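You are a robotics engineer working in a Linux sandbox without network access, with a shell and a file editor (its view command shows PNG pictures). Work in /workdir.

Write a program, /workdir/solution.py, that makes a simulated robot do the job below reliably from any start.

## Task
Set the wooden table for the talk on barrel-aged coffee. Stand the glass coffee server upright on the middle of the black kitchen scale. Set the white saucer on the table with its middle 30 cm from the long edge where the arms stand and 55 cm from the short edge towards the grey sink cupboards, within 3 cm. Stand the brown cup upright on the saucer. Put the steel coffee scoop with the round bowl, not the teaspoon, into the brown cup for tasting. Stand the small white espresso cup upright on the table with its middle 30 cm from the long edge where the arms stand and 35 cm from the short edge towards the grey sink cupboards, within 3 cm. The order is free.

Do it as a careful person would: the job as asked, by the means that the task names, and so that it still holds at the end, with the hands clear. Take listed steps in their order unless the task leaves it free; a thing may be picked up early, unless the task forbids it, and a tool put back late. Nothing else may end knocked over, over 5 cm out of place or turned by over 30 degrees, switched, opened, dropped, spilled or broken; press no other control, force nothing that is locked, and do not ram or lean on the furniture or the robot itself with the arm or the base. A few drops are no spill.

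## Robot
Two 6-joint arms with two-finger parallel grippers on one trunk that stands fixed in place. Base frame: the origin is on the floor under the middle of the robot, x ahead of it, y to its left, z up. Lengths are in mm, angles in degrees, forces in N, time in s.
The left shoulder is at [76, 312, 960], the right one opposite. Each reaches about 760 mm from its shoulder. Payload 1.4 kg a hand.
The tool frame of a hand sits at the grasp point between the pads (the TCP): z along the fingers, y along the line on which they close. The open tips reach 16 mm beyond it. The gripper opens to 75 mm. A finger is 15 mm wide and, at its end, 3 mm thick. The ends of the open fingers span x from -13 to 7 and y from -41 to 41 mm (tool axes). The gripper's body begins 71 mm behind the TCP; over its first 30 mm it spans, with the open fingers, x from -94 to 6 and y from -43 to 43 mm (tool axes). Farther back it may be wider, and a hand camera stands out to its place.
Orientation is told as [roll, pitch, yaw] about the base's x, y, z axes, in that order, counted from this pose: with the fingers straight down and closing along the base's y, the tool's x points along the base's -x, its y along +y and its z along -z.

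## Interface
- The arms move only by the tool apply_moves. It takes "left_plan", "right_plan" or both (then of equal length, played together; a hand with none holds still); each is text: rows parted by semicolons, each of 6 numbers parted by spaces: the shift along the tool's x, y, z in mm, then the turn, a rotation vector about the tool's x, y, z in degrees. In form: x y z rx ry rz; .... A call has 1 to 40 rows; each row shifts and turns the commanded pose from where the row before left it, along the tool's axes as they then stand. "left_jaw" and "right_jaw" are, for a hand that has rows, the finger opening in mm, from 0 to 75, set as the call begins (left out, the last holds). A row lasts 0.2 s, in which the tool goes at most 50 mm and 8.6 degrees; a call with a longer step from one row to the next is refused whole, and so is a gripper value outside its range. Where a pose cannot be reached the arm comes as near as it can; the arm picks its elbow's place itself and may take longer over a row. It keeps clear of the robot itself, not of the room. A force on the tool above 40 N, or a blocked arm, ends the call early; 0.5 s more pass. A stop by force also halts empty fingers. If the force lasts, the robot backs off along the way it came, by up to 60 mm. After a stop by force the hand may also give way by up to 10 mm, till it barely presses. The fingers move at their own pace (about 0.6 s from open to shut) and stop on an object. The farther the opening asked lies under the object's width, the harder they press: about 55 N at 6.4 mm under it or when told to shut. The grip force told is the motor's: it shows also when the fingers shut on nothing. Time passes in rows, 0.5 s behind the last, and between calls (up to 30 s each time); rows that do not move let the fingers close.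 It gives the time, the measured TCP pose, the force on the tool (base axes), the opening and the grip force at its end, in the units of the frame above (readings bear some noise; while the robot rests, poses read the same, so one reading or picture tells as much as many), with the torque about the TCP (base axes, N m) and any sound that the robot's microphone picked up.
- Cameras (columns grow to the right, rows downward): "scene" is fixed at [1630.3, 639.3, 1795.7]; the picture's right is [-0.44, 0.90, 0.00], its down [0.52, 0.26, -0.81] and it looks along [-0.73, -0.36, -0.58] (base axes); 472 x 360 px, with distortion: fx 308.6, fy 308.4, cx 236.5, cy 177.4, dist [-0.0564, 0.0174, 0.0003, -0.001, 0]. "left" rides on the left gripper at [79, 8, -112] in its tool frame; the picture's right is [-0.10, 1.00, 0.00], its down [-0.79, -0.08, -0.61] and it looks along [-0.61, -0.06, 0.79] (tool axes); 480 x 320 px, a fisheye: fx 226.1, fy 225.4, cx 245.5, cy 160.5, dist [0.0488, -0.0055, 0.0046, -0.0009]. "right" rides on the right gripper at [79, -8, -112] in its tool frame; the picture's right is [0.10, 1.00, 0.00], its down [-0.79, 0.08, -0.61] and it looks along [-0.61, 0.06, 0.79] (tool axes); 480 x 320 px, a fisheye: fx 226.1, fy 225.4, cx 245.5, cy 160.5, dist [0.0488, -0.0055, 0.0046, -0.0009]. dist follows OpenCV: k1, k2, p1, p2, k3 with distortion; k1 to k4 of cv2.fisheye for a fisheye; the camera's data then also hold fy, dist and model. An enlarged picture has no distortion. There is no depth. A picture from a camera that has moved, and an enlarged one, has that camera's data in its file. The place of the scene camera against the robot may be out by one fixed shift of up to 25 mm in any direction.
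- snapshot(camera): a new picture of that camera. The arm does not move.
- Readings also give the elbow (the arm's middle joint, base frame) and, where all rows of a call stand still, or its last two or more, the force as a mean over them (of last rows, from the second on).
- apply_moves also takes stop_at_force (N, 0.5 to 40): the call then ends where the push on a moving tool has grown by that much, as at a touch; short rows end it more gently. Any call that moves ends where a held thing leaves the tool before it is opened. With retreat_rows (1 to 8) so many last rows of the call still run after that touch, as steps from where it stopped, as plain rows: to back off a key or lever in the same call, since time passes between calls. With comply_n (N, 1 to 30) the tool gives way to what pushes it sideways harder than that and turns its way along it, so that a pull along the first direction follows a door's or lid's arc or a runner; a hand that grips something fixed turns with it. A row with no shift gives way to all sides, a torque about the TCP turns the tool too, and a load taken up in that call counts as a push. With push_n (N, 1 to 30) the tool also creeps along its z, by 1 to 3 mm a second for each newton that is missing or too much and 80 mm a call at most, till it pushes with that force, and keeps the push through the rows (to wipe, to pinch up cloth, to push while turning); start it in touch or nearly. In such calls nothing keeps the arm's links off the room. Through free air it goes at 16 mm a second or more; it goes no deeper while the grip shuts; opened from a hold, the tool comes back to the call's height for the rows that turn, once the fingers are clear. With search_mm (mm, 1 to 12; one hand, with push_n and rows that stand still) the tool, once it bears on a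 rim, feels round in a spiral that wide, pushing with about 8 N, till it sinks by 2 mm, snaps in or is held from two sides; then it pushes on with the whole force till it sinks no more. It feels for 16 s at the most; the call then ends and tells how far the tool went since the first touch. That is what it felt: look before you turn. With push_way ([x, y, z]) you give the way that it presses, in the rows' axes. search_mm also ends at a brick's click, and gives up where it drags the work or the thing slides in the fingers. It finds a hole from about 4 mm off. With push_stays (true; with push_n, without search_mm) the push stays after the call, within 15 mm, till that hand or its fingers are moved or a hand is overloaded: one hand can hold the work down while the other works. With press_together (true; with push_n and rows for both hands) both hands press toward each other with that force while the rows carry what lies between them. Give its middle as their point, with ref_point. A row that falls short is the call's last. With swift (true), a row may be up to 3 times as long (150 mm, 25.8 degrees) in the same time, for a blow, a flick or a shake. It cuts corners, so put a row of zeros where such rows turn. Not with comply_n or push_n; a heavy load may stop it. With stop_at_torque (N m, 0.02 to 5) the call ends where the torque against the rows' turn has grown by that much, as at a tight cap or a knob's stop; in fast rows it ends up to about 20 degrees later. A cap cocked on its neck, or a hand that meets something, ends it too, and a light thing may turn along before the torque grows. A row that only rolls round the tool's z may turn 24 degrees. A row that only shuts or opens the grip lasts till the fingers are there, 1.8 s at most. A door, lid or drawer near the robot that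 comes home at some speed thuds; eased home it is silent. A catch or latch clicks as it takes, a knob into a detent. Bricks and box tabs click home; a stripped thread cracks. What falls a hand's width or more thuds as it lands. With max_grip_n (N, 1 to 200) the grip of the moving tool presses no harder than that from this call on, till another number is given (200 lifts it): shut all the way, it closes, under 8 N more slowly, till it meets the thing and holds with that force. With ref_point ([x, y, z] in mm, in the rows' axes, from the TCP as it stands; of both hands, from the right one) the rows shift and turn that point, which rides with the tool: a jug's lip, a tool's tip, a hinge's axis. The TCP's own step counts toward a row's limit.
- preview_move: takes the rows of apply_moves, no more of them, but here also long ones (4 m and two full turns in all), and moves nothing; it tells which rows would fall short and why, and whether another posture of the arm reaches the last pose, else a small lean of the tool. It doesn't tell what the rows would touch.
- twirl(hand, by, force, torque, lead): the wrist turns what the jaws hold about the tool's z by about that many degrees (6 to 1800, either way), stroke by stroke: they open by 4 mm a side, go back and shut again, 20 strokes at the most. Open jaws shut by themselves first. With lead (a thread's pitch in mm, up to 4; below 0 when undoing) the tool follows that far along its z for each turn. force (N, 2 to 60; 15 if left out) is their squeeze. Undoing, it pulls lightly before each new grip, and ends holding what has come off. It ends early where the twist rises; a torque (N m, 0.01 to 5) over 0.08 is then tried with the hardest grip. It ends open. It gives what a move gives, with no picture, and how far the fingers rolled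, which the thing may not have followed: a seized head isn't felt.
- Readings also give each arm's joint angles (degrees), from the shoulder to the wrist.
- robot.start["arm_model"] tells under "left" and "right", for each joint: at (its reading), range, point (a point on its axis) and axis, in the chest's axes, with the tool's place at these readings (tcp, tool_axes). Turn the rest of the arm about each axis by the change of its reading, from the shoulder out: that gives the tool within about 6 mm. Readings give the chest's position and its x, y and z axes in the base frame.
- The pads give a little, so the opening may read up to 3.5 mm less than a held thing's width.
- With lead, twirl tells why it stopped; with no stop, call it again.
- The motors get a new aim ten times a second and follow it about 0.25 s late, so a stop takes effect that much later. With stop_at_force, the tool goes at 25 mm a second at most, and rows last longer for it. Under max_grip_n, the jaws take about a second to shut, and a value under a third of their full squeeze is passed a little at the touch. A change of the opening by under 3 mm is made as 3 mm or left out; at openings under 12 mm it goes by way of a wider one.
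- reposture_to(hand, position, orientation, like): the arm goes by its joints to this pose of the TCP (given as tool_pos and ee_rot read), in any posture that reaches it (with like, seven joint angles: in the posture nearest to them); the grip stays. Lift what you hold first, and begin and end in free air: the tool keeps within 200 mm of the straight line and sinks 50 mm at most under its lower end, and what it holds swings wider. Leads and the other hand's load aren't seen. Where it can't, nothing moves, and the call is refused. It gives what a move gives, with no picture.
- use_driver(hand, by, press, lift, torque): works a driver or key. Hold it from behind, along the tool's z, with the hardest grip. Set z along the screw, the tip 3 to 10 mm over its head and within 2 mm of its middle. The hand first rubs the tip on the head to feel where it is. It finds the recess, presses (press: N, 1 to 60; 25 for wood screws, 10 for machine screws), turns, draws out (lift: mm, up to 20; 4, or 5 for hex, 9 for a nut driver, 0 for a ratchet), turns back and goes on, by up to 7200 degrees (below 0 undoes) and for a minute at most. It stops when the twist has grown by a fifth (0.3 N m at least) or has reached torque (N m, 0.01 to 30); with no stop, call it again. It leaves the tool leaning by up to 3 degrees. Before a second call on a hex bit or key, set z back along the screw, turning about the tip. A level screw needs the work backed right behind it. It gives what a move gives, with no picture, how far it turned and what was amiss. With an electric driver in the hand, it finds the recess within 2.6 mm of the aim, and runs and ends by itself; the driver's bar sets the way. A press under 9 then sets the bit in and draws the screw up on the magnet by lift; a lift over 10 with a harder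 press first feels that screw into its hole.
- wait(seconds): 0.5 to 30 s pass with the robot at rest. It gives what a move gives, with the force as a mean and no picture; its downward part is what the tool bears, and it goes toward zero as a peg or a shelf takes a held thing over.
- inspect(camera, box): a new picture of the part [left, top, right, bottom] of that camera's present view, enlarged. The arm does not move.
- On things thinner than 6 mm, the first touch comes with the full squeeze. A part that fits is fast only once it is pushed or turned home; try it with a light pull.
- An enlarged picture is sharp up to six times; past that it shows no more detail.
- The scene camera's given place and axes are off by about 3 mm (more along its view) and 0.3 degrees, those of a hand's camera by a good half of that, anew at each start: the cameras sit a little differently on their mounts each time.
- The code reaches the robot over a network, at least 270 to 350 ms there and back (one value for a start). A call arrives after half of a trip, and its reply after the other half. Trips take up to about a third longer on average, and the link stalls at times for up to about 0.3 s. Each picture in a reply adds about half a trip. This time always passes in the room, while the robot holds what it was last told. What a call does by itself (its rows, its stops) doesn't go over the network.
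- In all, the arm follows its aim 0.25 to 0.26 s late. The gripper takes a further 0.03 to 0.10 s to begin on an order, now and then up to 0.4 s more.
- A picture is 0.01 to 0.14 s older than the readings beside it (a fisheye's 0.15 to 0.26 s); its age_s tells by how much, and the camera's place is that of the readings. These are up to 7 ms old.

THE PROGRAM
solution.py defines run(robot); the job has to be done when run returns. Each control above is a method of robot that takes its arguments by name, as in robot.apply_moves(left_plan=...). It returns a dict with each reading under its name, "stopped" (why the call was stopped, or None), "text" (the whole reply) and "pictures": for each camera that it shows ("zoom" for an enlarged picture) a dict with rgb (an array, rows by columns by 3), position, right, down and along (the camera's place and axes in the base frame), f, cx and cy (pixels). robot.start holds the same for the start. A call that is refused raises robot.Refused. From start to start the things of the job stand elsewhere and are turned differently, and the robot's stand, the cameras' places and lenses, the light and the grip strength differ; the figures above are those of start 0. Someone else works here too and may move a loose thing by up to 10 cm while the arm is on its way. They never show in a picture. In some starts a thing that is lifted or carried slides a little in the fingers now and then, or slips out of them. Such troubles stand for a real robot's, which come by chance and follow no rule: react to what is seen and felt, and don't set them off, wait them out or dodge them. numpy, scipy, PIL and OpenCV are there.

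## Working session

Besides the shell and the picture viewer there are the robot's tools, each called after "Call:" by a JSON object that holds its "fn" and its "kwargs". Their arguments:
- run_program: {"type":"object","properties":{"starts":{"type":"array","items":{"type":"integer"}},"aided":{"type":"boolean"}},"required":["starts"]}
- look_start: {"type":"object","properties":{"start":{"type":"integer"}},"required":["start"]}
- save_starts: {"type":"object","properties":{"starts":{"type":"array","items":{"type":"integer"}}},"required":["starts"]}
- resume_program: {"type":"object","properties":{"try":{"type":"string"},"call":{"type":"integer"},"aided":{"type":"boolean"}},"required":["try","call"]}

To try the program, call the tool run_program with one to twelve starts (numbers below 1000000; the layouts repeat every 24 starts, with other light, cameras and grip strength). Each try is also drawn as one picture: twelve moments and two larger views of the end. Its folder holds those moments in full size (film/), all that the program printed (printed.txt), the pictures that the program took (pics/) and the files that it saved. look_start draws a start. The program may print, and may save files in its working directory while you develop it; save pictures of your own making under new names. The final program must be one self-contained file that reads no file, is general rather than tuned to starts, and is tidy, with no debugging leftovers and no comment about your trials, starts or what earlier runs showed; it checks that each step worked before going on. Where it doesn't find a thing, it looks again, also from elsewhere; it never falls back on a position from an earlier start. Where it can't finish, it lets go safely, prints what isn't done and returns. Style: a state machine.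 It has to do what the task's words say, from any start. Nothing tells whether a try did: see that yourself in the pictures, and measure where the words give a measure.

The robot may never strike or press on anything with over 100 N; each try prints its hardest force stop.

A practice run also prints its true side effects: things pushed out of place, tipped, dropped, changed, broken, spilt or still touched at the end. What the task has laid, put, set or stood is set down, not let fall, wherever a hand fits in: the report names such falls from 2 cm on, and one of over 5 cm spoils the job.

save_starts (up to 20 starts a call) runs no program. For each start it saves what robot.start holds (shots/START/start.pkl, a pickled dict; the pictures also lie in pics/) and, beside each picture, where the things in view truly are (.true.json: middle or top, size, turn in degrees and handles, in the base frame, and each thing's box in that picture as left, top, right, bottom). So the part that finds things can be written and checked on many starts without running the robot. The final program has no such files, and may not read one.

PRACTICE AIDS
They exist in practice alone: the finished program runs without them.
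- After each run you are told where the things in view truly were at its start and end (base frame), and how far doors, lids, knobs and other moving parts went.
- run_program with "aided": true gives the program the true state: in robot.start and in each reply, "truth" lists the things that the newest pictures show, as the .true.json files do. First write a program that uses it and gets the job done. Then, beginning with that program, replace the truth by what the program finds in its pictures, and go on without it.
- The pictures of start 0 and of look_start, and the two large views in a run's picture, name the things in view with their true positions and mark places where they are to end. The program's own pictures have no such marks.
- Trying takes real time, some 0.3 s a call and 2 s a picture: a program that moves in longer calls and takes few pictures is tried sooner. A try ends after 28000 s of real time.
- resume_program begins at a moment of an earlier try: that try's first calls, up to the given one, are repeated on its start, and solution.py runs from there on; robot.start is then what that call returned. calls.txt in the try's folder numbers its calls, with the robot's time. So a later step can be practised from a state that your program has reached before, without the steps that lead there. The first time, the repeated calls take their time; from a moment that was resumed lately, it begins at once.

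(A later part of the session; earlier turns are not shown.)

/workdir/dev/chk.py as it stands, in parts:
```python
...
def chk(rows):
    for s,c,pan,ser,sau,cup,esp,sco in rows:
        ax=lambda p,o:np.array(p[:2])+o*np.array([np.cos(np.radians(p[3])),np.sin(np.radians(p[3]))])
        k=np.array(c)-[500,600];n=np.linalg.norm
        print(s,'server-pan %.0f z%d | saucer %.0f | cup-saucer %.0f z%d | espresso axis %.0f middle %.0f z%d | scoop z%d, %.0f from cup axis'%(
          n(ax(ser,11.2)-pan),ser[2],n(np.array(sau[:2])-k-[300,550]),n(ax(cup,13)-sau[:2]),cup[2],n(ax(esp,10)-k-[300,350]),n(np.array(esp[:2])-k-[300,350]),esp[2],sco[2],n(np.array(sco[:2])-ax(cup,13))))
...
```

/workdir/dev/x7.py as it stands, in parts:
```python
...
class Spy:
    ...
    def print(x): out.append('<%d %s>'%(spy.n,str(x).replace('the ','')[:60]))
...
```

Call:
{"fn": "run_program", "kwargs": {"starts": [139,140,141,142,143,144,145,146,147,148,149,150]}}

```text
start 139: the program ran to its end; ended at 667 s after 363 calls; force stops 0; side effects: none; picture: runs/046_start139/film.png
truly, at the start (base frame, mm): coffee server middle [421.0, -20.0, 960.0], turned 88.0 degrees; kitchen scale pan top [638.0, 163.0, 918.0], turned -90.0 degrees; saucer middle [685.0, -143.0, 910.0], turned -11.0 degrees; tasting table top [800.0, -75.0, 900.0], turned -90.0 degrees; coffee cup middle [434.0, -248.0, 929.0], turned -100.0 degrees; espresso cup middle [544.0, -407.0, 922.0], turned -80.0 degrees; coffee scoop middle [444.0, 193.0, 912.0], turned 71.0 degrees; server lid middle [421.0, -9.0, 1017.0], turned 88.0 degrees; kitchen scale middle [620.0, 163.0, 909.0], turned -90.0 degrees
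truly, at the end (base frame, mm): coffee server middle [641.0, 150.0, 978.0], turned 92.0 degrees; kitchen scale pan top [638.0, 163.0, 918.0], turned -90.0 degrees; saucer middle [602.0, -122.0, 910.0], turned -11.0 degrees; tasting table top [800.0, -75.0, 900.0], turned -90.0 degrees; coffee cup middle [610.0, -110.0, 935.0], turned -100.0 degrees; espresso cup middle [602.0, -319.0, 922.0], turned -82.0 degrees; coffee scoop middle [579.0, -134.0, 959.0], turned -166.0 degrees
truly, parts that move: kitchen scale tare button slides from 0 (shut) to 2 (open) mm: -0 at the start, -0 to -0 on the way, -0 at the end
the espresso cup is not before the hand
the server has slipped in the fingers

start 140: the program ran to its end; ended at 673 s after 351 calls; force stops 0; side effects: none; picture: runs/046_start140/film.png
truly, at the start (base frame, mm): coffee server middle [500.0, 254.0, 960.0], turned -90.0 degrees; kitchen scale pan top [688.0, 423.0, 918.0], turned -90.0 degrees; saucer middle [665.0, 181.0, 910.0], turned 92.0 degrees; tasting table top [850.0, 75.0, 900.0], turned -90.0 degrees; coffee cup middle [482.0, 20.0, 929.0], turned 137.0 degrees; espresso cup middle [425.0, -219.0, 922.0], turned -160.0 degrees; coffee scoop middle [463.0, 453.0, 912.0], turned -52.0 degrees; server lid middle [500.0, 243.0, 1017.0], turned -90.0 degrees; kitchen scale middle [670.0, 423.0, 909.0], turned -90.0 degrees
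truly, at the end (base frame, mm): coffee server middle [691.0, 436.0, 978.0], turned -92.0 degrees; kitchen scale pan top [688.0, 423.0, 918.0], turned -90.0 degrees; saucer middle [655.0, 15.0, 910.0], turned 47.0 degrees; tasting table top [850.0, 75.0, 900.0], turned -90.0 degrees; coffee cup middle [669.0, 1.0, 935.0], turned 133.0 degrees; espresso cup middle [667.0, -174.0, 922.0], turned -163.0 degrees; coffee scoop middle [631.0, -3.0, 959.0], turned -164.0 degrees
truly, parts that move: kitchen scale tare button slides from 0 (shut) to 2 (open) mm: -0 at the start, -0 to -0 on the way, -0 at the end
the server has slipped in the fingers
watch: the saucer is not in the fingers
let_go: the left arm cannot reach its aim
the scoop is not before the hand

start 141: the program ran to its end; ended at 550 s after 323 calls; force stops 0; side effects: none; picture: runs/046_start141/film.png
truly, at the start (base frame, mm): coffee server middle [410.0, 188.0, 960.0], turned 71.0 degrees; kitchen scale pan top [661.0, 370.0, 918.0], turned -90.0 degrees; saucer middle [694.0, 102.0, 910.0], turned -40.0 degrees; tasting table top [850.0, 75.0, 900.0], turned -90.0 degrees; coffee cup middle [431.0, -16.0, 929.0], turned -121.0 degrees; espresso cup middle [555.0, -222.0, 922.0], turned -137.0 degrees; coffee scoop middle [408.0, 431.0, 912.0], turned 122.0 degrees; server lid middle [414.0, 198.0, 1017.0], turned 71.0 degrees; kitchen scale middle [643.0, 370.0, 909.0], turned -90.0 degrees
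truly, at the end (base frame, mm): coffee server middle [659.0, 357.0, 978.0], turned 106.0 degrees; saucer middle [646.0, 26.0, 910.0], turned -63.0 degrees; tasting table top [850.0, 75.0, 900.0], turned -90.0 degrees; coffee cup middle [653.0, 32.0, 935.0], turned -124.0 degrees; espresso cup middle [665.0, -169.0, 922.0], turned -135.0 degrees; coffee scoop middle [616.0, 11.0, 960.0], turned -159.0 degrees
truly, parts that move: kitchen scale tare button slides from 0 (shut) to 2 (open) mm: -0 at the start, -0 to -0 on the way, -0 at the end
the scoop is not before the hand

start 142: the program ran to its end; ended at 519 s after 307 calls; force stops 0; side effects: none; picture: runs/046_start142/film.png
truly, at the start (base frame, mm): coffee server middle [408.0, 186.0, 960.0], turned 8.0 degrees; kitchen scale pan top [688.0, 398.0, 918.0], turned -90.0 degrees; saucer middle [669.0, 159.0, 910.0], turned -9.0 degrees; tasting table top [850.0, 75.0, 900.0], turned -90.0 degrees; coffee cup middle [461.0, -7.0, 929.0], turned 138.0 degrees; espresso cup middle [551.0, -166.0, 922.0], turned -30.0 degrees; coffee scoop middle [404.0, 435.0, 912.0], turned -101.0 degrees; server lid middle [419.0, 187.0, 1017.0], turned 8.0 degrees; kitchen scale middle [670.0, 398.0, 909.0], turned -90.0 degrees
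truly, at the end (base frame, mm): coffee server middle [673.0, 390.0, 978.0], turned 47.0 degrees; saucer middle [648.0, 22.0, 910.0], turned -54.0 degrees; tasting table top [850.0, 75.0, 900.0], turned -90.0 degrees; coffee cup middle [667.0, 24.0, 935.0], turned -165.0 degrees; espresso cup middle [646.0, -172.0, 922.0], turned -27.0 degrees; coffee scoop middle [625.0, 11.0, 959.0], turned -170.0 degrees
truly, parts that move: kitchen scale tare button slides from 0 (shut) to 2 (open) mm: -0 at the start, -0 to -0 on the way, -0 at the end
carry: stopped in row 8 (left hand): the held thing left the tool; the commanded pose is now the measured one

start 143: the program ran to its end; ended at 607 s after 392 calls; force stops 0; side effects: none; picture: runs/046_start143/film.png
truly, at the start (base frame, mm): coffee server middle [436.0, -80.0, 960.0], turned 100.0 degrees; kitchen scale pan top [638.0, 111.0, 918.0], turned -90.0 degrees; saucer middle [659.0, -65.0, 910.0], turned -2.0 degrees; tasting table top [800.0, -125.0, 900.0], turned -90.0 degrees; coffee cup middle [373.0, -258.0, 929.0], turned 163.0 degrees; espresso cup middle [561.0, -452.0, 922.0], turned 159.0 degrees; coffee scoop middle [411.0, 105.0, 912.0], turned -35.0 degrees; kitchen scale middle [620.0, 111.0, 909.0], turned -90.0 degrees; server lid middle [434.0, -69.0, 1017.0], turned 101.0 degrees
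truly, at the end (base frame, mm): coffee server middle [622.0, 105.0, 978.0], turned 41.0 degrees; kitchen scale pan top [638.0, 111.0, 918.0], turned -90.0 degrees; saucer middle [600.0, -181.0, 910.0], turned -32.0 degrees; tasting table top [800.0, -125.0, 900.0], turned -90.0 degrees; coffee cup middle [615.0, -185.0, 935.0], turned 164.0 degrees; espresso cup middle [610.0, -383.0, 922.0], turned 152.0 degrees; coffee scoop middle [572.0, -187.0, 959.0], turned -162.0 degrees
truly, parts that move: kitchen scale tare button slides from 0 (shut) to 2 (open) mm: -0 at the start, -0 to -0 on the way, -0 at the end
the left arm sags far under its load
the server has slipped in the fingers

start 144: the program ran to its end; ended at 474 s after 308 calls; force stops 0; side effects: none; picture: runs/046_start144/film.png
truly, at the start (base frame, mm): coffee server middle [457.0, 378.0, 960.0], turned 91.0 degrees; kitchen scale pan top [638.0, 556.0, 918.0], turned -90.0 degrees; saucer middle [687.0, 304.0, 910.0], turned -152.0 degrees; tasting table top [800.0, 325.0, 900.0], turned -90.0 degrees; coffee cup middle [384.0, 213.0, 929.0], turned -113.0 degrees; espresso cup middle [467.0, 3.0, 922.0], turned 54.0 degrees; coffee scoop middle [392.0, 571.0, 912.0], turned -85.0 degrees; server lid middle [457.0, 389.0, 1017.0], turned 91.0 degrees; kitchen scale middle [620.0, 556.0, 909.0], turned -90.0 degrees
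truly, at the end (base frame, mm): coffee server middle [629.0, 549.0, 978.0], turned 50.0 degrees; kitchen scale pan top [638.0, 556.0, 918.0], turned -90.0 degrees; saucer middle [602.0, 276.0, 910.0], turned -167.0 degrees; tasting table top [800.0, 325.0, 900.0], turned -90.0 degrees; coffee cup middle [608.0, 288.0, 935.0], turned -112.0 degrees; espresso cup middle [600.0, 64.0, 922.0], turned 58.0 degrees; coffee scoop middle [576.0, 296.0, 960.0], turned 146.0 degrees; kitchen scale tare button middle [534.0, 501.0, 919.0], slid to -0.0 (shut 0.0, open 2.0)
truly, parts that move: kitchen scale tare button slides from 0 (shut) to 2 (open) mm: -0 at the start, -0 to -0 on the way, -0 at the end

start 145: the program ran to its end; ended at 500 s after 336 calls; force stops 0; side effects: none; picture: runs/046_start145/film.png
truly, at the start (base frame, mm): coffee server middle [442.0, 1.0, 960.0], turned -90.0 degrees; kitchen scale pan top [630.0, 170.0, 918.0], turned -90.0 degrees; saucer middle [649.0, -47.0, 910.0], turned -43.0 degrees; tasting table top [850.0, -125.0, 900.0], turned -90.0 degrees; coffee cup middle [397.0, -186.0, 929.0], turned -96.0 degrees; espresso cup middle [432.0, -486.0, 922.0], turned -56.0 degrees; coffee scoop middle [437.0, 299.0, 912.0], turned 77.0 degrees; kitchen scale tare button middle [526.0, 115.0, 919.0], slid to -0.0 (shut 0.0, open 2.0); kitchen scale middle [612.0, 170.0, 909.0], turned -90.0 degrees; server lid middle [442.0, -10.0, 1017.0], turned -90.0 degrees
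truly, at the end (base frame, mm): coffee server middle [633.0, 183.0, 978.0], turned -106.0 degrees; kitchen scale pan top [630.0, 170.0, 918.0], turned -90.0 degrees; saucer middle [651.0, -173.0, 910.0], turned -74.0 degrees; tasting table top [850.0, -125.0, 900.0], turned -90.0 degrees; coffee cup middle [655.0, -161.0, 935.0], turned -101.0 degrees; espresso cup middle [652.0, -367.0, 922.0], turned -58.0 degrees; coffee scoop middle [621.0, -186.0, 960.0], turned -174.0 degrees
truly, parts that move: kitchen scale tare button slides from 0 (shut) to 2 (open) mm: -0 at the start, -0 to -0 on the way, -0 at the end
the left arm sags far under its load
let_go: the left arm cannot reach its aim

start 146: the program ran to its end; ended at 568 s after 341 calls; force stops 0; side effects: none; picture: runs/046_start146/film.png
truly, at the start (base frame, mm): coffee server middle [387.0, 324.0, 960.0], turned -2.0 degrees; kitchen scale pan top [638.0, 484.0, 918.0], turned -90.0 degrees; saucer middle [680.0, 216.0, 910.0], turned -156.0 degrees; tasting table top [800.0, 225.0, 900.0], turned -90.0 degrees; coffee cup middle [368.0, 149.0, 929.0], turned 64.0 degrees; espresso cup middle [509.0, -73.0, 922.0], turned -95.0 degrees; coffee scoop middle [423.0, 648.0, 912.0], turned 124.0 degrees; server lid middle [398.0, 324.0, 1017.0], turned -2.0 degrees; kitchen scale tare button middle [534.0, 429.0, 919.0], slid to -0.0 (shut 0.0, open 2.0)
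truly, at the end (base frame, mm): coffee server middle [631.0, 492.0, 978.0], turned -50.0 degrees; kitchen scale pan top [638.0, 484.0, 918.0], turned -90.0 degrees; saucer middle [598.0, 176.0, 910.0], turned 153.0 degrees; tasting table top [800.0, 225.0, 900.0], turned -90.0 degrees; coffee cup middle [596.0, 164.0, 935.0], turned 64.0 degrees; espresso cup middle [608.0, -16.0, 922.0], turned -96.0 degrees; coffee scoop middle [578.0, 196.0, 959.0], turned 144.0 degrees
truly, parts that move: kitchen scale tare button slides from 0 (shut) to 2 (open) mm: -0 at the start, -0 to -0 on the way, -0 at the end
the server has slipped in the fingers

start 147: the program ran to its end; ended at 724 s after 412 calls; force stops 0; side effects: none; picture: runs/046_start147/film.png
truly, at the start (base frame, mm): coffee server middle [521.0, 87.0, 960.0], turned 179.0 degrees; kitchen scale pan top [688.0, 305.0, 918.0], turned -90.0 degrees; saucer middle [723.0, 7.0, 910.0], turned -70.0 degrees; tasting table top [850.0, 75.0, 900.0], turned -90.0 degrees; coffee cup middle [462.0, -67.0, 929.0], turned 170.0 degrees; espresso cup middle [492.0, -367.0, 922.0], turned -4.0 degrees; coffee scoop middle [480.0, 297.0, 912.0], turned -48.0 degrees; server lid middle [510.0, 87.0, 1017.0], turned 179.0 degrees; kitchen scale middle [670.0, 305.0, 909.0], turned -90.0 degrees
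truly, at the end (base frame, mm): coffee server middle [691.0, 291.0, 978.0], turned 100.0 degrees; saucer middle [649.0, 20.0, 910.0], turned -69.0 degrees; tasting table top [850.0, 75.0, 900.0], turned -90.0 degrees; coffee cup middle [668.0, 13.0, 935.0], turned 166.0 degrees; espresso cup middle [640.0, -176.0, 922.0], turned -7.0 degrees; coffee scoop middle [630.0, -3.0, 959.0], turned -152.0 degrees
truly, parts that move: kitchen scale tare button slides from 0 (shut) to 2 (open) mm: -0 at the start, -0 to -0 on the way, -0 at the end
the scoop is not before the hand
the brown cup is not seen in its place

start 148: the program ran to its end; ended at 620 s after 332 calls; force stops 0; side effects: none; picture: runs/046_start148/film.png
truly, at the start (base frame, mm): coffee server middle [416.0, 98.0, 960.0], turned -4.0 degrees; kitchen scale pan top [644.0, 270.0, 918.0], turned -90.0 degrees; saucer middle [667.0, 69.0, 910.0], turned 8.0 degrees; tasting table top [850.0, -25.0, 900.0], turned -90.0 degrees; coffee cup middle [435.0, -61.0, 929.0], turned 157.0 degrees; espresso cup middle [506.0, -285.0, 922.0], turned -19.0 degrees; coffee scoop middle [404.0, 272.0, 912.0], turned 117.0 degrees; server lid middle [427.0, 97.0, 1017.0], turned -4.0 degrees; kitchen scale middle [626.0, 270.0, 909.0], turned -90.0 degrees
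truly, at the end (base frame, mm): coffee server middle [630.0, 264.0, 978.0], turned 38.0 degrees; saucer middle [652.0, -81.0, 910.0], turned -29.0 degrees; tasting table top [850.0, -25.0, 900.0], turned -90.0 degrees; coffee cup middle [672.0, -84.0, 935.0], turned 155.0 degrees; espresso cup middle [642.0, -275.0, 922.0], turned -13.0 degrees; coffee scoop middle [629.0, -78.0, 959.0], turned 169.0 degrees
truly, parts that move: kitchen scale tare button slides from 0 (shut) to 2 (open) mm: -0 at the start, -0 to -0 on the way, -0 at the end
the saucer is not before the hand

start 149: the program ran to its end; ended at 453 s after 271 calls; force stops 0; side effects: none; picture: runs/046_start149/film.png
truly, at the start (base frame, mm): coffee server middle [449.0, 249.0, 960.0], turned -139.0 degrees; kitchen scale pan top [688.0, 430.0, 918.0], turned -90.0 degrees; saucer middle [707.0, 231.0, 910.0], turned -16.0 degrees; tasting table top [850.0, 75.0, 900.0], turned -90.0 degrees; coffee cup middle [409.0, -28.0, 929.0], turned 11.0 degrees; espresso cup middle [510.0, -269.0, 922.0], turned 86.0 degrees; coffee scoop middle [400.0, 486.0, 912.0], turned 47.0 degrees; server lid middle [441.0, 242.0, 1017.0], turned -138.0 degrees
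truly, at the end (base frame, mm): coffee server middle [685.0, 445.0, 978.0], turned -60.0 degrees; kitchen scale pan top [688.0, 430.0, 918.0], turned -90.0 degrees; saucer middle [654.0, 27.0, 910.0], turned -68.0 degrees; tasting table top [850.0, 75.0, 900.0], turned -90.0 degrees; coffee cup middle [647.0, 28.0, 935.0], turned 9.0 degrees; espresso cup middle [655.0, -186.0, 922.0], turned 88.0 degrees; coffee scoop middle [634.0, 13.0, 959.0], turned -156.0 degrees
truly, parts that move: kitchen scale tare button slides from 0 (shut) to 2 (open) mm: -0 at the start, -0 to -0 on the way, -0 at the end

start 150: the program ran to its end; ended at 638 s after 371 calls; force stops 0; side effects: none; picture: runs/046_start150/film.png
truly, at the start (base frame, mm): coffee server middle [500.0, 119.0, 960.0], turned -90.0 degrees; kitchen scale pan top [688.0, 288.0, 918.0], turned -90.0 degrees; saucer middle [711.0, -18.0, 910.0], turned 23.0 degrees; tasting table top [850.0, 75.0, 900.0], turned -90.0 degrees; coffee cup middle [440.0, -91.0, 929.0], turned -3.0 degrees; espresso cup middle [610.0, -315.0, 922.0], turned 53.0 degrees; coffee scoop middle [469.0, 379.0, 912.0], turned 132.0 degrees; server lid middle [500.0, 108.0, 1017.0], turned -90.0 degrees; kitchen scale middle [670.0, 288.0, 909.0], turned -90.0 degrees
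truly, at the end (base frame, mm): coffee server middle [693.0, 298.0, 978.0], turned -105.0 degrees; saucer middle [648.0, 22.0, 910.0], turned 23.0 degrees; tasting table top [850.0, 75.0, 900.0], turned -90.0 degrees; coffee cup middle [638.0, 17.0, 935.0], turned -7.0 degrees; espresso cup middle [645.0, -182.0, 922.0], turned 48.0 degrees; coffee scoop middle [622.0, 4.0, 959.0], turned -169.0 degrees
truly, parts that move: kitchen scale tare button slides from 0 (shut) to 2 (open) mm: -0 at the start, -0 to -0 on the way, -0 at the end
the server is not seen in its place
```

```bash
cd /workdir/dev; python3 - <<'E'
from chk import chk
chk([
(139,(800,-75),(638,163),(641,150,978,92),(602,-122),(610,-110,935,-100),(602,-319,922,-82),(579,-134,959)),
(140,(850,75),(688,423),(691,436,978,-92),(655,15),(669,1,935,133),(667,-174,922,-163),(631,-3,959)),
(141,(850,75),(661,370),(659,357,978,106),(646,26),(653,32,935,-124),(665,-169,922,-135),(616,11,960)),
(142,(850,75),(688,398),(673,390,978,47),(648,22),(667,24,935,-165),(646,-172,922,-27),(625,11,959)),
(143,(800,-125),(638,111),(622,105,978,41),(600,-181),(615,-185,935,164),(610,-383,922,152),(572,-187,959)),
(144,(800,325),(638,556),(629,549,978,50),(602,276),(608,288,935,-112),(600,64,922,58),(576,296,960)),
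(145,(850,-125),(630,170),(633,183,978,-106),(651,-173),(655,-161,935,-101),(652,-367,922,-58),(621,-186,960)),
(146,(800,225),(638,484),(631,492,978,-50),(598,176),(596,164,935,64),(608,-16,922,-96),(578,196,959)),
(147,(850,75),(688,305),(691,291,978,100),(649,20),(668,13,935,166),(640,-176,922,-7),(630,-3,959)),
(148,(850,-25),(644,270),(630,264,978,38),(652,-81),(672,-84,935,155),(642,-275,922,-13),(629,-78,959)),
(149,(850,75),(688,430),(685,445,978,-60),(654,27),(647,28,935,9),(655,-186,922,88),(634,13,959)),
(150,(850,75),(688,288),(693,298,978,-105),(648,22),(638,17,935,-7),(645,-182,922,48),(622,4,959))])
E
cat ../runs/046_start142/printed.txt; ls ../runs/046_start142 ../runs/046_start142/film; python3 - <<'E'
import cv2,numpy as np
im=cv2.imread('/workdir/runs/046_start142/film.png');print(im.shape)
E
```

```text
139 server-pan 3 z978 | saucer 4 | cup-saucer 6 z935 | espresso axis 5 middle 6 z922 | scoop z959, 31 from cup axis
140 server-pan 3 z978 | saucer 11 | cup-saucer 7 z935 | espresso axis 8 middle 17 z922 | scoop z959, 32 from cup axis
141 server-pan 6 z978 | saucer 4 | cup-saucer 5 z935 | espresso axis 8 middle 16 z922 | scoop z960, 31 from cup axis
142 server-pan 7 z978 | saucer 4 | cup-saucer 7 z935 | espresso axis 5 middle 5 z922 | scoop z959, 31 from cup axis
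143 server-pan 8 z978 | saucer 6 | cup-saucer 3 z935 | espresso axis 4 middle 13 z922 | scoop z959, 31 from cup axis
144 server-pan 2 z978 | saucer 2 | cup-saucer 1 z935 | espresso axis 6 middle 11 z922 | scoop z960, 34 from cup axis
145 server-pan 2 z978 | saucer 2 | cup-saucer 2 z935 | espresso axis 7 middle 8 z922 | scoop z960, 34 from cup axis
146 server-pan 1 z978 | saucer 2 | cup-saucer 4 z935 | espresso axis 7 middle 12 z922 | scoop z959, 31 from cup axis
147 server-pan 3 z978 | saucer 5 | cup-saucer 7 z935 | espresso axis 2 middle 10 z922 | scoop z959, 32 from cup axis
148 server-pan 5 z978 | saucer 6 | cup-saucer 9 z935 | espresso axis 3 middle 8 z922 | scoop z959, 31 from cup axis
149 server-pan 6 z978 | saucer 4 | cup-saucer 7 z935 | espresso axis 5 middle 12 z922 | scoop z959, 31 from cup axis
150 server-pan 2 z978 | saucer 4 | cup-saucer 7 z935 | espresso axis 2 middle 9 z922 | scoop z959, 31 from cup axis
carry: stopped in row 8 (left hand): the held thing left the tool; the commanded pose is now the measured one
../runs/046_start142:
calls.txt
film
film.png
pics
printed.txt
solution.py

../runs/046_start142/film:
00_0s.png
01_17s.png
02_40s.png
03_99s.png
04_123s.png
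05_152s.png
06_188s.png
07_226s.png
08_283s.png
09_354s.png
10_426s.png
11_519s.png
(1000, 1280, 3)
```

```bash
cd /workdir/dev; cat > ends.py <<'E'
import cv2,numpy as np,glob,sys
ims=[]
for d in sorted(glob.glob(f'/workdir/runs/{sys.argv[1]}_start*')):
    im=cv2.imread(d+'/film.png');h,w=im.shape[:2]
    t=im[520:,640:] if len(sys.argv)<3 else im[520:,:640]
    t=cv2.resize(t,(440,330),interpolation=cv2.INTER_AREA);cv2.putText(t,d.split('start')[1],(5,20),0,.7,(0,255,0),2);ims.append(t)
while len(ims)%4: ims.append(0*ims[0])
cv2.imwrite('m.png',np.vstack([np.hstack(ims[i:i+4]) for i in range(0,len(ims),4)]))
E
python3 ends.py 046
```

```text
(no output)
```

View /workdir/dev/m.png

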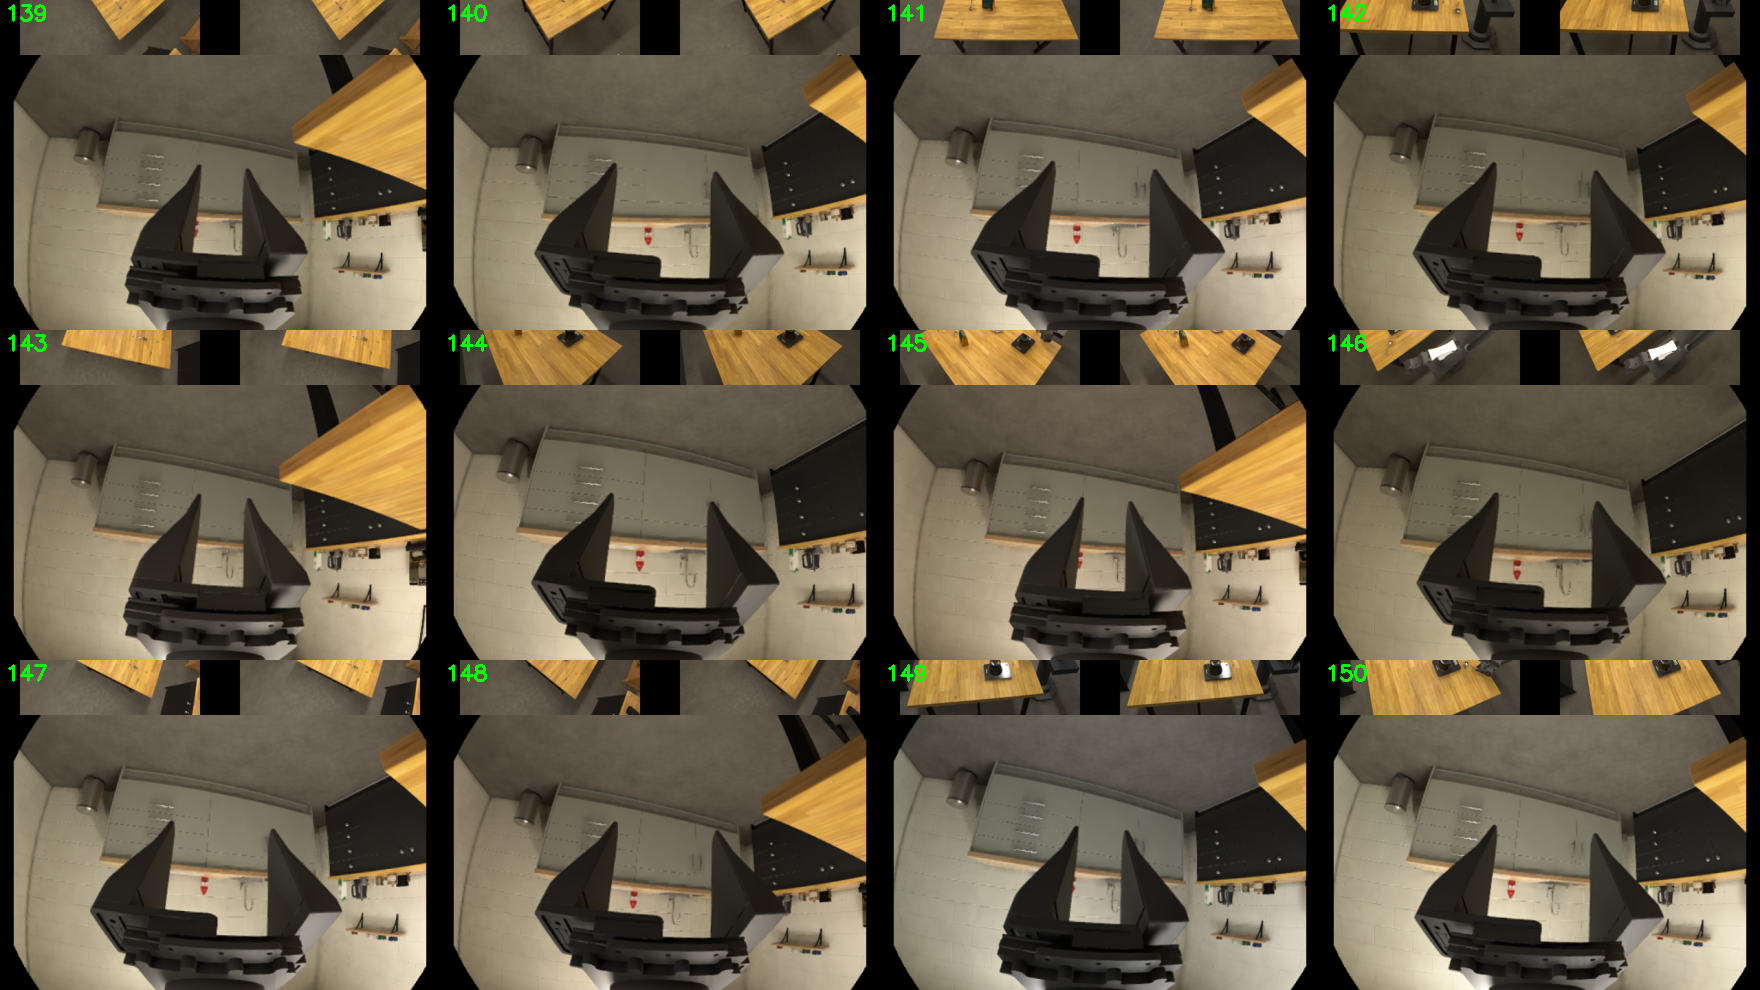

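```bash
cd /workdir/dev; cat > ends.py <<'E'
import cv2,numpy as np,glob,sys,json
ims=[]
for d in sorted(glob.glob(f'/workdir/runs/{sys.argv[1]}_start*')):
    fs=sorted([f for f in glob.glob(d+'/pics/*zoom*.png')],key=lambda f:int(f.split('/')[-1].split('_')[0]))
    im=cv2.imread(fs[-1]);k=min(330/im.shape[1],260/im.shape[0]);im=cv2.resize(im,None,fx=k,fy=k,interpolation=cv2.INTER_AREA)
    t=np.zeros((260,330,3),np.uint8);t[:im.shape[0],:im.shape[1]]=im;cv2.putText(t,d.split('start')[1],(5,20),0,.7,(0,255,0),2);ims.append(t)
while len(ims)%4: ims.append(0*ims[0])
cv2.imwrite('m.png',np.vstack([np.hstack(ims[i:i+4]) for i in range(0,len(ims),4)]))
E
python3 ends.py 046
```

```text
(no output)
```

View /workdir/dev/m.png

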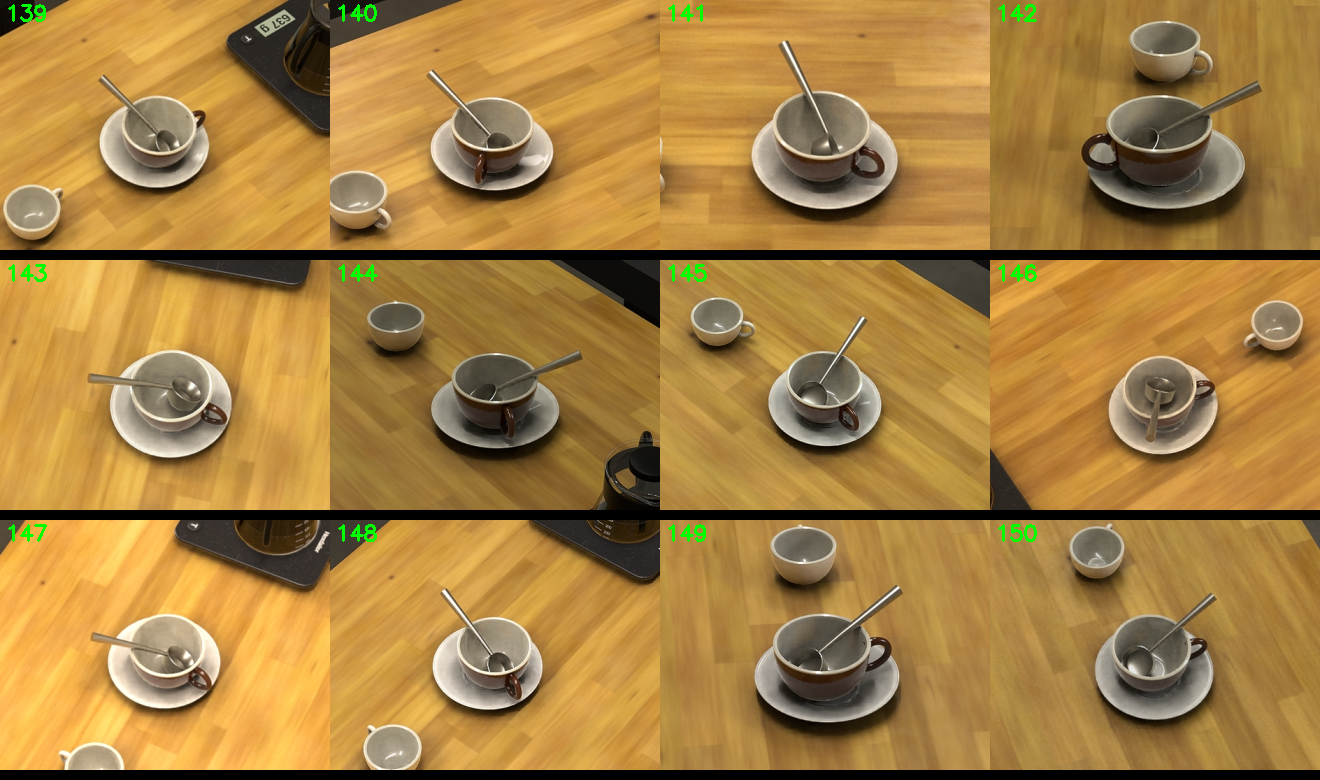

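Call:
{"fn": "run_program", "kwargs": {"starts": [151,152,153,154,155,156,157,158,159,160,161,162]}}

```text
start 151: the program ran to its end; ended at 771 s after 440 calls; force stops 0; side effects: none; picture: runs/047_start151/film.png
truly, at the start (base frame, mm): coffee server middle [525.0, -143.0, 960.0], turned 1.0 degrees; kitchen scale pan top [738.0, 89.0, 918.0], turned -90.0 degrees; saucer middle [827.0, -166.0, 910.0], turned -78.0 degrees; tasting table top [900.0, -175.0, 900.0], turned -90.0 degrees; coffee cup middle [526.0, -296.0, 929.0], turned -5.0 degrees; espresso cup middle [538.0, -520.0, 922.0], turned -104.0 degrees; coffee scoop middle [443.0, 81.0, 912.0], turned 58.0 degrees; server lid middle [536.0, -143.0, 1017.0], turned 1.0 degrees; kitchen scale tare button middle [634.0, 34.0, 919.0], slid to -0.0 (shut 0.0, open 2.0)
truly, at the end (base frame, mm): coffee server middle [730.0, 76.0, 978.0], turned 27.0 degrees; saucer middle [702.0, -232.0, 910.0], turned -130.0 degrees; tasting table top [900.0, -175.0, 900.0], turned -90.0 degrees; coffee cup middle [687.0, -231.0, 935.0], turned 2.0 degrees; espresso cup middle [707.0, -421.0, 922.0], turned -106.0 degrees; coffee scoop middle [673.0, -213.0, 960.0], turned 159.0 degrees
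truly, parts that move: kitchen scale tare button slides from 0 (shut) to 2 (open) mm: -0 at the start, -0 to -0 on the way, -0 at the end
the left arm sags far under its load
carry: stopped in row 7 (right hand): the held thing left the tool; the commanded pose is now the measured one

start 152: the program ran to its end; ended at 778 s after 432 calls; force stops 0; side effects: none; picture: runs/047_start152/film.png
truly, at the start (base frame, mm): coffee server middle [461.0, -3.0, 960.0], turned -3.0 degrees; kitchen scale pan top [616.0, 170.0, 918.0], turned -90.0 degrees; saucer middle [692.0, -104.0, 910.0], turned 69.0 degrees; tasting table top [850.0, -125.0, 900.0], turned -90.0 degrees; coffee cup middle [424.0, -167.0, 929.0], turned 138.0 degrees; espresso cup middle [415.0, -489.0, 922.0], turned -74.0 degrees; coffee scoop middle [379.0, 187.0, 912.0], turned 92.0 degrees; kitchen scale tare button middle [512.0, 115.0, 919.0], slid to -0.0 (shut 0.0, open 2.0); kitchen scale middle [598.0, 170.0, 909.0], turned -90.0 degrees; server lid middle [472.0, -4.0, 1017.0], turned -3.0 degrees
truly, at the end (base frame, mm): coffee server middle [601.0, 177.0, 978.0], turned 6.0 degrees; kitchen scale pan top [616.0, 170.0, 918.0], turned -90.0 degrees; saucer middle [650.0, -179.0, 910.0], turned 70.0 degrees; tasting table top [850.0, -125.0, 900.0], turned -90.0 degrees; coffee cup middle [666.0, -187.0, 935.0], turned 143.0 degrees; espresso cup middle [658.0, -370.0, 922.0], turned -77.0 degrees; coffee scoop middle [623.0, -186.0, 960.0], turned 178.0 degrees
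truly, parts that move: kitchen scale tare button slides from 0 (shut) to 2 (open) mm: -0 at the start, -0 to -0 on the way, -0 at the end
the server has slipped in the fingers
carry: stopped in row 8 (left hand): the held thing left the tool; the commanded pose is now the measured one
let_go: the left arm cannot reach its aim

start 153: the program ran to its end; ended at 983 s after 538 calls; force stops 0; side effects: none; picture: runs/047_start153/film.png
truly, at the start (base frame, mm): coffee server middle [488.0, 115.0, 960.0], turned -136.0 degrees; kitchen scale pan top [688.0, 315.0, 918.0], turned -90.0 degrees; saucer middle [756.0, 116.0, 910.0], turned -28.0 degrees; tasting table top [850.0, -25.0, 900.0], turned -90.0 degrees; coffee cup middle [430.0, -96.0, 929.0], turned -142.0 degrees; espresso cup middle [576.0, -259.0, 922.0], turned -66.0 degrees; coffee scoop middle [426.0, 283.0, 912.0], turned 2.0 degrees; server lid middle [480.0, 107.0, 1017.0], turned -136.0 degrees; kitchen scale middle [670.0, 315.0, 909.0], turned -90.0 degrees
truly, at the end (base frame, mm): coffee server middle [694.0, 303.0, 978.0], turned 87.0 degrees; saucer middle [648.0, -73.0, 910.0], turned -88.0 degrees; tasting table top [850.0, -25.0, 900.0], turned -90.0 degrees; coffee cup middle [670.0, -65.0, 935.0], turned -149.0 degrees; espresso cup middle [655.0, -270.0, 922.0], turned -73.0 degrees; coffee scoop middle [632.0, -86.0, 959.0], turned -159.0 degrees
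truly, parts that move: kitchen scale tare button slides from 0 (shut) to 2 (open) mm: -0 at the start, -0 to -0 on the way, -0 at the end
the espresso cup is not before the hand
grasp: the server is not in the fingers
the server has slipped in the fingers
let_go: the left arm cannot reach its aim
the left arm sags far under its load

start 154: the program ran to its end; ended at 467 s after 293 calls; force stops 0; side effects: none; picture: runs/047_start154/film.png
truly, at the start (base frame, mm): coffee server middle [426.0, 101.0, 960.0], turned -90.0 degrees; kitchen scale pan top [614.0, 270.0, 918.0], turned -90.0 degrees; saucer middle [729.0, 95.0, 910.0], turned -93.0 degrees; tasting table top [850.0, -25.0, 900.0], turned -90.0 degrees; coffee cup middle [421.0, -132.0, 929.0], turned -176.0 degrees; espresso cup middle [500.0, -401.0, 922.0], turned -91.0 degrees; coffee scoop middle [425.0, 363.0, 912.0], turned 64.0 degrees; server lid middle [426.0, 90.0, 1017.0], turned -90.0 degrees; kitchen scale middle [596.0, 270.0, 909.0], turned -90.0 degrees
truly, at the end (base frame, mm): coffee server middle [618.0, 282.0, 978.0], turned -113.0 degrees; kitchen scale pan top [614.0, 270.0, 918.0], turned -90.0 degrees; saucer middle [649.0, -71.0, 910.0], turned -138.0 degrees; tasting table top [850.0, -25.0, 900.0], turned -90.0 degrees; coffee cup middle [670.0, -74.0, 935.0], turned -177.0 degrees; espresso cup middle [654.0, -265.0, 922.0], turned -89.0 degrees; coffee scoop middle [628.0, -85.0, 959.0], turned -161.0 degrees
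truly, parts that move: kitchen scale tare button slides from 0 (shut) to 2 (open) mm: -0 at the start, -0 to -0 on the way, -0 at the end

start 155: the program ran to its end; ended at 577 s after 388 calls; force stops 0; side effects: none; picture: runs/047_start155/film.png
truly, at the start (base frame, mm): coffee server middle [381.0, 456.0, 960.0], turned -44.0 degrees; kitchen scale pan top [638.0, 596.0, 918.0], turned -90.0 degrees; saucer middle [753.0, 339.0, 910.0], turned 16.0 degrees; tasting table top [800.0, 225.0, 900.0], turned -90.0 degrees; coffee cup middle [402.0, 254.0, 929.0], turned -107.0 degrees; espresso cup middle [352.0, -45.0, 922.0], turned 135.0 degrees; coffee scoop middle [384.0, 699.0, 912.0], turned 33.0 degrees; server lid middle [389.0, 448.0, 1017.0], turned -44.0 degrees
truly, at the end (base frame, mm): coffee server middle [627.0, 601.0, 978.0], turned -47.0 degrees; kitchen scale pan top [638.0, 596.0, 918.0], turned -90.0 degrees; saucer middle [602.0, 174.0, 910.0], turned 31.0 degrees; tasting table top [800.0, 225.0, 900.0], turned -90.0 degrees; coffee cup middle [606.0, 187.0, 935.0], turned -100.0 degrees; espresso cup middle [611.0, -31.0, 922.0], turned 130.0 degrees; coffee scoop middle [580.0, 153.0, 960.0], turned -141.0 degrees
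truly, parts that move: kitchen scale tare button slides from 0 (shut) to 2 (open) mm: -0 at the start, -0 to -0 on the way, -0 at the end

start 156: the program ran to its end; ended at 530 s after 362 calls; force stops 0; side effects: none; picture: runs/047_start156/film.png
truly, at the start (base frame, mm): coffee server middle [433.0, 293.0, 960.0], turned 166.0 degrees; kitchen scale pan top [625.0, 470.0, 918.0], turned -90.0 degrees; saucer middle [647.0, 234.0, 910.0], turned 137.0 degrees; tasting table top [850.0, 175.0, 900.0], turned -90.0 degrees; coffee cup middle [457.0, 13.0, 929.0], turned 25.0 degrees; espresso cup middle [416.0, -203.0, 922.0], turned -116.0 degrees; coffee scoop middle [390.0, 478.0, 912.0], turned -121.0 degrees; server lid middle [422.0, 296.0, 1017.0], turned 166.0 degrees; kitchen scale tare button middle [521.0, 415.0, 919.0], slid to -0.0 (shut 0.0, open 2.0); kitchen scale middle [607.0, 470.0, 909.0], turned -90.0 degrees
truly, at the end (base frame, mm): coffee server middle [627.0, 455.0, 978.0], turned 107.0 degrees; kitchen scale pan top [625.0, 470.0, 918.0], turned -90.0 degrees; saucer middle [652.0, 119.0, 910.0], turned 121.0 degrees; tasting table top [850.0, 175.0, 900.0], turned -90.0 degrees; coffee cup middle [652.0, 117.0, 935.0], turned 20.0 degrees; espresso cup middle [662.0, -68.0, 922.0], turned -118.0 degrees; coffee scoop middle [638.0, 105.0, 959.0], turned -150.0 degrees
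truly, parts that move: kitchen scale tare button slides from 0 (shut) to 2 (open) mm: -0 at the start, -0 to -0 on the way, -0 at the end

start 157: the program ran to its end; ended at 471 s after 274 calls; force stops 0; side effects: none; picture: runs/047_start157/film.png
truly, at the start (base frame, mm): coffee server middle [496.0, 257.0, 960.0], turned 14.0 degrees; kitchen scale pan top [722.0, 470.0, 918.0], turned -90.0 degrees; saucer middle [726.0, 275.0, 910.0], turned 179.0 degrees; tasting table top [850.0, 175.0, 900.0], turned -90.0 degrees; coffee cup middle [440.0, 92.0, 929.0], turned 72.0 degrees; espresso cup middle [638.0, -149.0, 922.0], turned -125.0 degrees; coffee scoop middle [403.0, 510.0, 912.0], turned 137.0 degrees; server lid middle [507.0, 260.0, 1017.0], turned 14.0 degrees; kitchen scale tare button middle [618.0, 415.0, 919.0], slid to -0.0 (shut 0.0, open 2.0); kitchen scale middle [704.0, 470.0, 909.0], turned -90.0 degrees
truly, at the end (base frame, mm): coffee server middle [718.0, 467.0, 978.0], turned 47.0 degrees; saucer middle [656.0, 123.0, 910.0], turned 105.0 degrees; tasting table top [850.0, 175.0, 900.0], turned -90.0 degrees; coffee cup middle [663.0, 106.0, 935.0], turned 76.0 degrees; espresso cup middle [664.0, -65.0, 922.0], turned -122.0 degrees; coffee scoop middle [641.0, 101.0, 959.0], turned -153.0 degrees
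truly, parts that move: kitchen scale tare button slides from 0 (shut) to 2 (open) mm: -0 at the start, -0 to -0 on the way, -0 at the end
let_go: the left arm cannot reach its aim

start 158: the program ran to its end; ended at 578 s after 338 calls; force stops 0; side effects: none; picture: runs/047_start158/film.png
truly, at the start (base frame, mm): coffee server middle [493.0, 76.0, 960.0], turned -147.0 degrees; kitchen scale pan top [738.0, 259.0, 918.0], turned -90.0 degrees; saucer middle [783.0, -17.0, 910.0], turned 96.0 degrees; tasting table top [900.0, -75.0, 900.0], turned -90.0 degrees; coffee cup middle [531.0, -97.0, 929.0], turned 10.0 degrees; espresso cup middle [516.0, -232.0, 922.0], turned 86.0 degrees; coffee scoop middle [455.0, 288.0, 912.0], turned -101.0 degrees; server lid middle [484.0, 70.0, 1017.0], turned -147.0 degrees; kitchen scale middle [720.0, 259.0, 909.0], turned -90.0 degrees
truly, at the end (base frame, mm): coffee server middle [733.0, 272.0, 978.0], turned -56.0 degrees; kitchen scale pan top [738.0, 259.0, 918.0], turned -90.0 degrees; saucer middle [699.0, -130.0, 910.0], turned 51.0 degrees; tasting table top [900.0, -75.0, 900.0], turned -90.0 degrees; coffee cup middle [689.0, -123.0, 935.0], turned 6.0 degrees; espresso cup middle [699.0, -338.0, 922.0], turned 101.0 degrees; coffee scoop middle [674.0, -135.0, 959.0], turned -163.0 degrees
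truly, parts that move: kitchen scale tare button slides from 0 (shut) to 2 (open) mm: -0 at the start, -0 to -0 on the way, -0 at the end
the espresso cup has slipped in the fingers

start 159: the program ran to its end; ended at 465 s after 293 calls; force stops 0; side effects: none; picture: runs/047_start159/film.png
truly, at the start (base frame, mm): coffee server middle [370.0, 268.0, 960.0], turned -29.0 degrees; kitchen scale pan top [610.0, 420.0, 918.0], turned -90.0 degrees; saucer middle [683.0, 179.0, 910.0], turned 0.0 degrees; tasting table top [800.0, 125.0, 900.0], turned -90.0 degrees; coffee cup middle [391.0, 53.0, 929.0], turned 139.0 degrees; espresso cup middle [362.0, -257.0, 922.0], turned 108.0 degrees; coffee scoop middle [371.0, 502.0, 912.0], turned -120.0 degrees; server lid middle [380.0, 263.0, 1017.0], turned -29.0 degrees; kitchen scale tare button middle [506.0, 365.0, 919.0], slid to -0.0 (shut 0.0, open 2.0); kitchen scale middle [592.0, 420.0, 909.0], turned -90.0 degrees
truly, at the end (base frame, mm): coffee server middle [601.0, 418.0, 978.0], turned -7.0 degrees; kitchen scale pan top [610.0, 420.0, 918.0], turned -90.0 degrees; saucer middle [603.0, 72.0, 910.0], turned -52.0 degrees; tasting table top [800.0, 125.0, 900.0], turned -90.0 degrees; coffee cup middle [614.0, 62.0, 935.0], turned 134.0 degrees; espresso cup middle [604.0, -137.0, 922.0], turned 100.0 degrees; coffee scoop middle [582.0, 50.0, 959.0], turned -148.0 degrees
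truly, parts that move: kitchen scale tare button slides from 0 (shut) to 2 (open) mm: -0 at the start, -0 to -0 on the way, -0 at the end

start 160: the program ran to its end; ended at 521 s after 317 calls; force stops 0; side effects: none; picture: runs/047_start160/film.png
truly, at the start (base frame, mm): coffee server middle [451.0, -11.0, 960.0], turned 170.0 degrees; kitchen scale pan top [688.0, 186.0, 918.0], turned -90.0 degrees; saucer middle [750.0, -55.0, 910.0], turned 16.0 degrees; tasting table top [850.0, -25.0, 900.0], turned -90.0 degrees; coffee cup middle [401.0, -181.0, 929.0], turned -78.0 degrees; espresso cup middle [551.0, -317.0, 922.0], turned -46.0 degrees; coffee scoop middle [411.0, 189.0, 912.0], turned -141.0 degrees; kitchen scale tare button middle [584.0, 131.0, 919.0], slid to -0.0 (shut 0.0, open 2.0); server lid middle [440.0, -9.0, 1017.0], turned 170.0 degrees; kitchen scale middle [670.0, 186.0, 909.0], turned -90.0 degrees
truly, at the end (base frame, mm): coffee server middle [677.0, 174.0, 978.0], turned 63.0 degrees; saucer middle [650.0, -75.0, 910.0], turned 31.0 degrees; tasting table top [850.0, -25.0, 900.0], turned -90.0 degrees; coffee cup middle [651.0, -67.0, 935.0], turned -83.0 degrees; espresso cup middle [651.0, -267.0, 922.0], turned -46.0 degrees; coffee scoop middle [629.0, -59.0, 959.0], turned 147.0 degrees
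truly, parts that move: kitchen scale tare button slides from 0 (shut) to 2 (open) mm: -0 at the start, -0 to -0 on the way, -0 at the end

start 161: the program ran to its end; ended at 642 s after 374 calls; force stops 0; side effects: none; picture: runs/047_start161/film.png
truly, at the start (base frame, mm): coffee server middle [450.0, 421.0, 960.0], turned -90.0 degrees; kitchen scale pan top [638.0, 590.0, 918.0], turned -90.0 degrees; saucer middle [746.0, 347.0, 910.0], turned 37.0 degrees; tasting table top [800.0, 225.0, 900.0], turned -90.0 degrees; coffee cup middle [395.0, 207.0, 929.0], turned -69.0 degrees; espresso cup middle [345.0, 4.0, 922.0], turned -74.0 degrees; coffee scoop middle [390.0, 576.0, 912.0], turned 46.0 degrees; server lid middle [450.0, 410.0, 1017.0], turned -90.0 degrees
truly, at the end (base frame, mm): coffee server middle [635.0, 599.0, 978.0], turned -54.0 degrees; kitchen scale pan top [638.0, 590.0, 918.0], turned -90.0 degrees; saucer middle [604.0, 175.0, 910.0], turned -21.0 degrees; tasting table top [800.0, 225.0, 900.0], turned -90.0 degrees; coffee cup middle [604.0, 182.0, 935.0], turned -73.0 degrees; espresso cup middle [602.0, -14.0, 922.0], turned -76.0 degrees; coffee scoop middle [586.0, 148.0, 959.0], turned -142.0 degrees; kitchen scale tare button middle [534.0, 535.0, 919.0], slid to -0.0 (shut 0.0, open 2.0)
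truly, parts that move: kitchen scale tare button slides from 0 (shut) to 2 (open) mm: -0 at the start, -0 to -0 on the way, -0 at the end
carry: stopped in row 5 (left hand): the held thing left the tool; the commanded pose is now the measured one

start 162: the program ran to its end; ended at 534 s after 342 calls; force stops 0; side effects: none; picture: runs/047_start162/film.png
truly, at the start (base frame, mm): coffee server middle [446.0, 307.0, 960.0], turned 175.0 degrees; kitchen scale pan top [638.0, 485.0, 918.0], turned -90.0 degrees; saucer middle [703.0, 217.0, 910.0], turned 108.0 degrees; tasting table top [800.0, 225.0, 900.0], turned -90.0 degrees; coffee cup middle [390.0, 151.0, 929.0], turned -31.0 degrees; espresso cup middle [349.0, -153.0, 922.0], turned 23.0 degrees; coffee scoop middle [458.0, 625.0, 912.0], turned 83.0 degrees; server lid middle [435.0, 308.0, 1017.0], turned 175.0 degrees
truly, at the end (base frame, mm): coffee server middle [629.0, 496.0, 978.0], turned -58.0 degrees; kitchen scale pan top [638.0, 485.0, 918.0], turned -90.0 degrees; saucer middle [601.0, 171.0, 910.0], turned 78.0 degrees; tasting table top [800.0, 225.0, 900.0], turned -90.0 degrees; coffee cup middle [589.0, 175.0, 935.0], turned -28.0 degrees; espresso cup middle [598.0, -30.0, 922.0], turned 17.0 degrees; coffee scoop middle [578.0, 147.0, 959.0], turned -142.0 degrees; kitchen scale tare button middle [534.0, 430.0, 919.0], slid to -0.0 (shut 0.0, open 2.0)
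truly, parts that move: kitchen scale tare button slides from 0 (shut) to 2 (open) mm: -0 at the start, -0 to -0 on the way, -0 at the end
```

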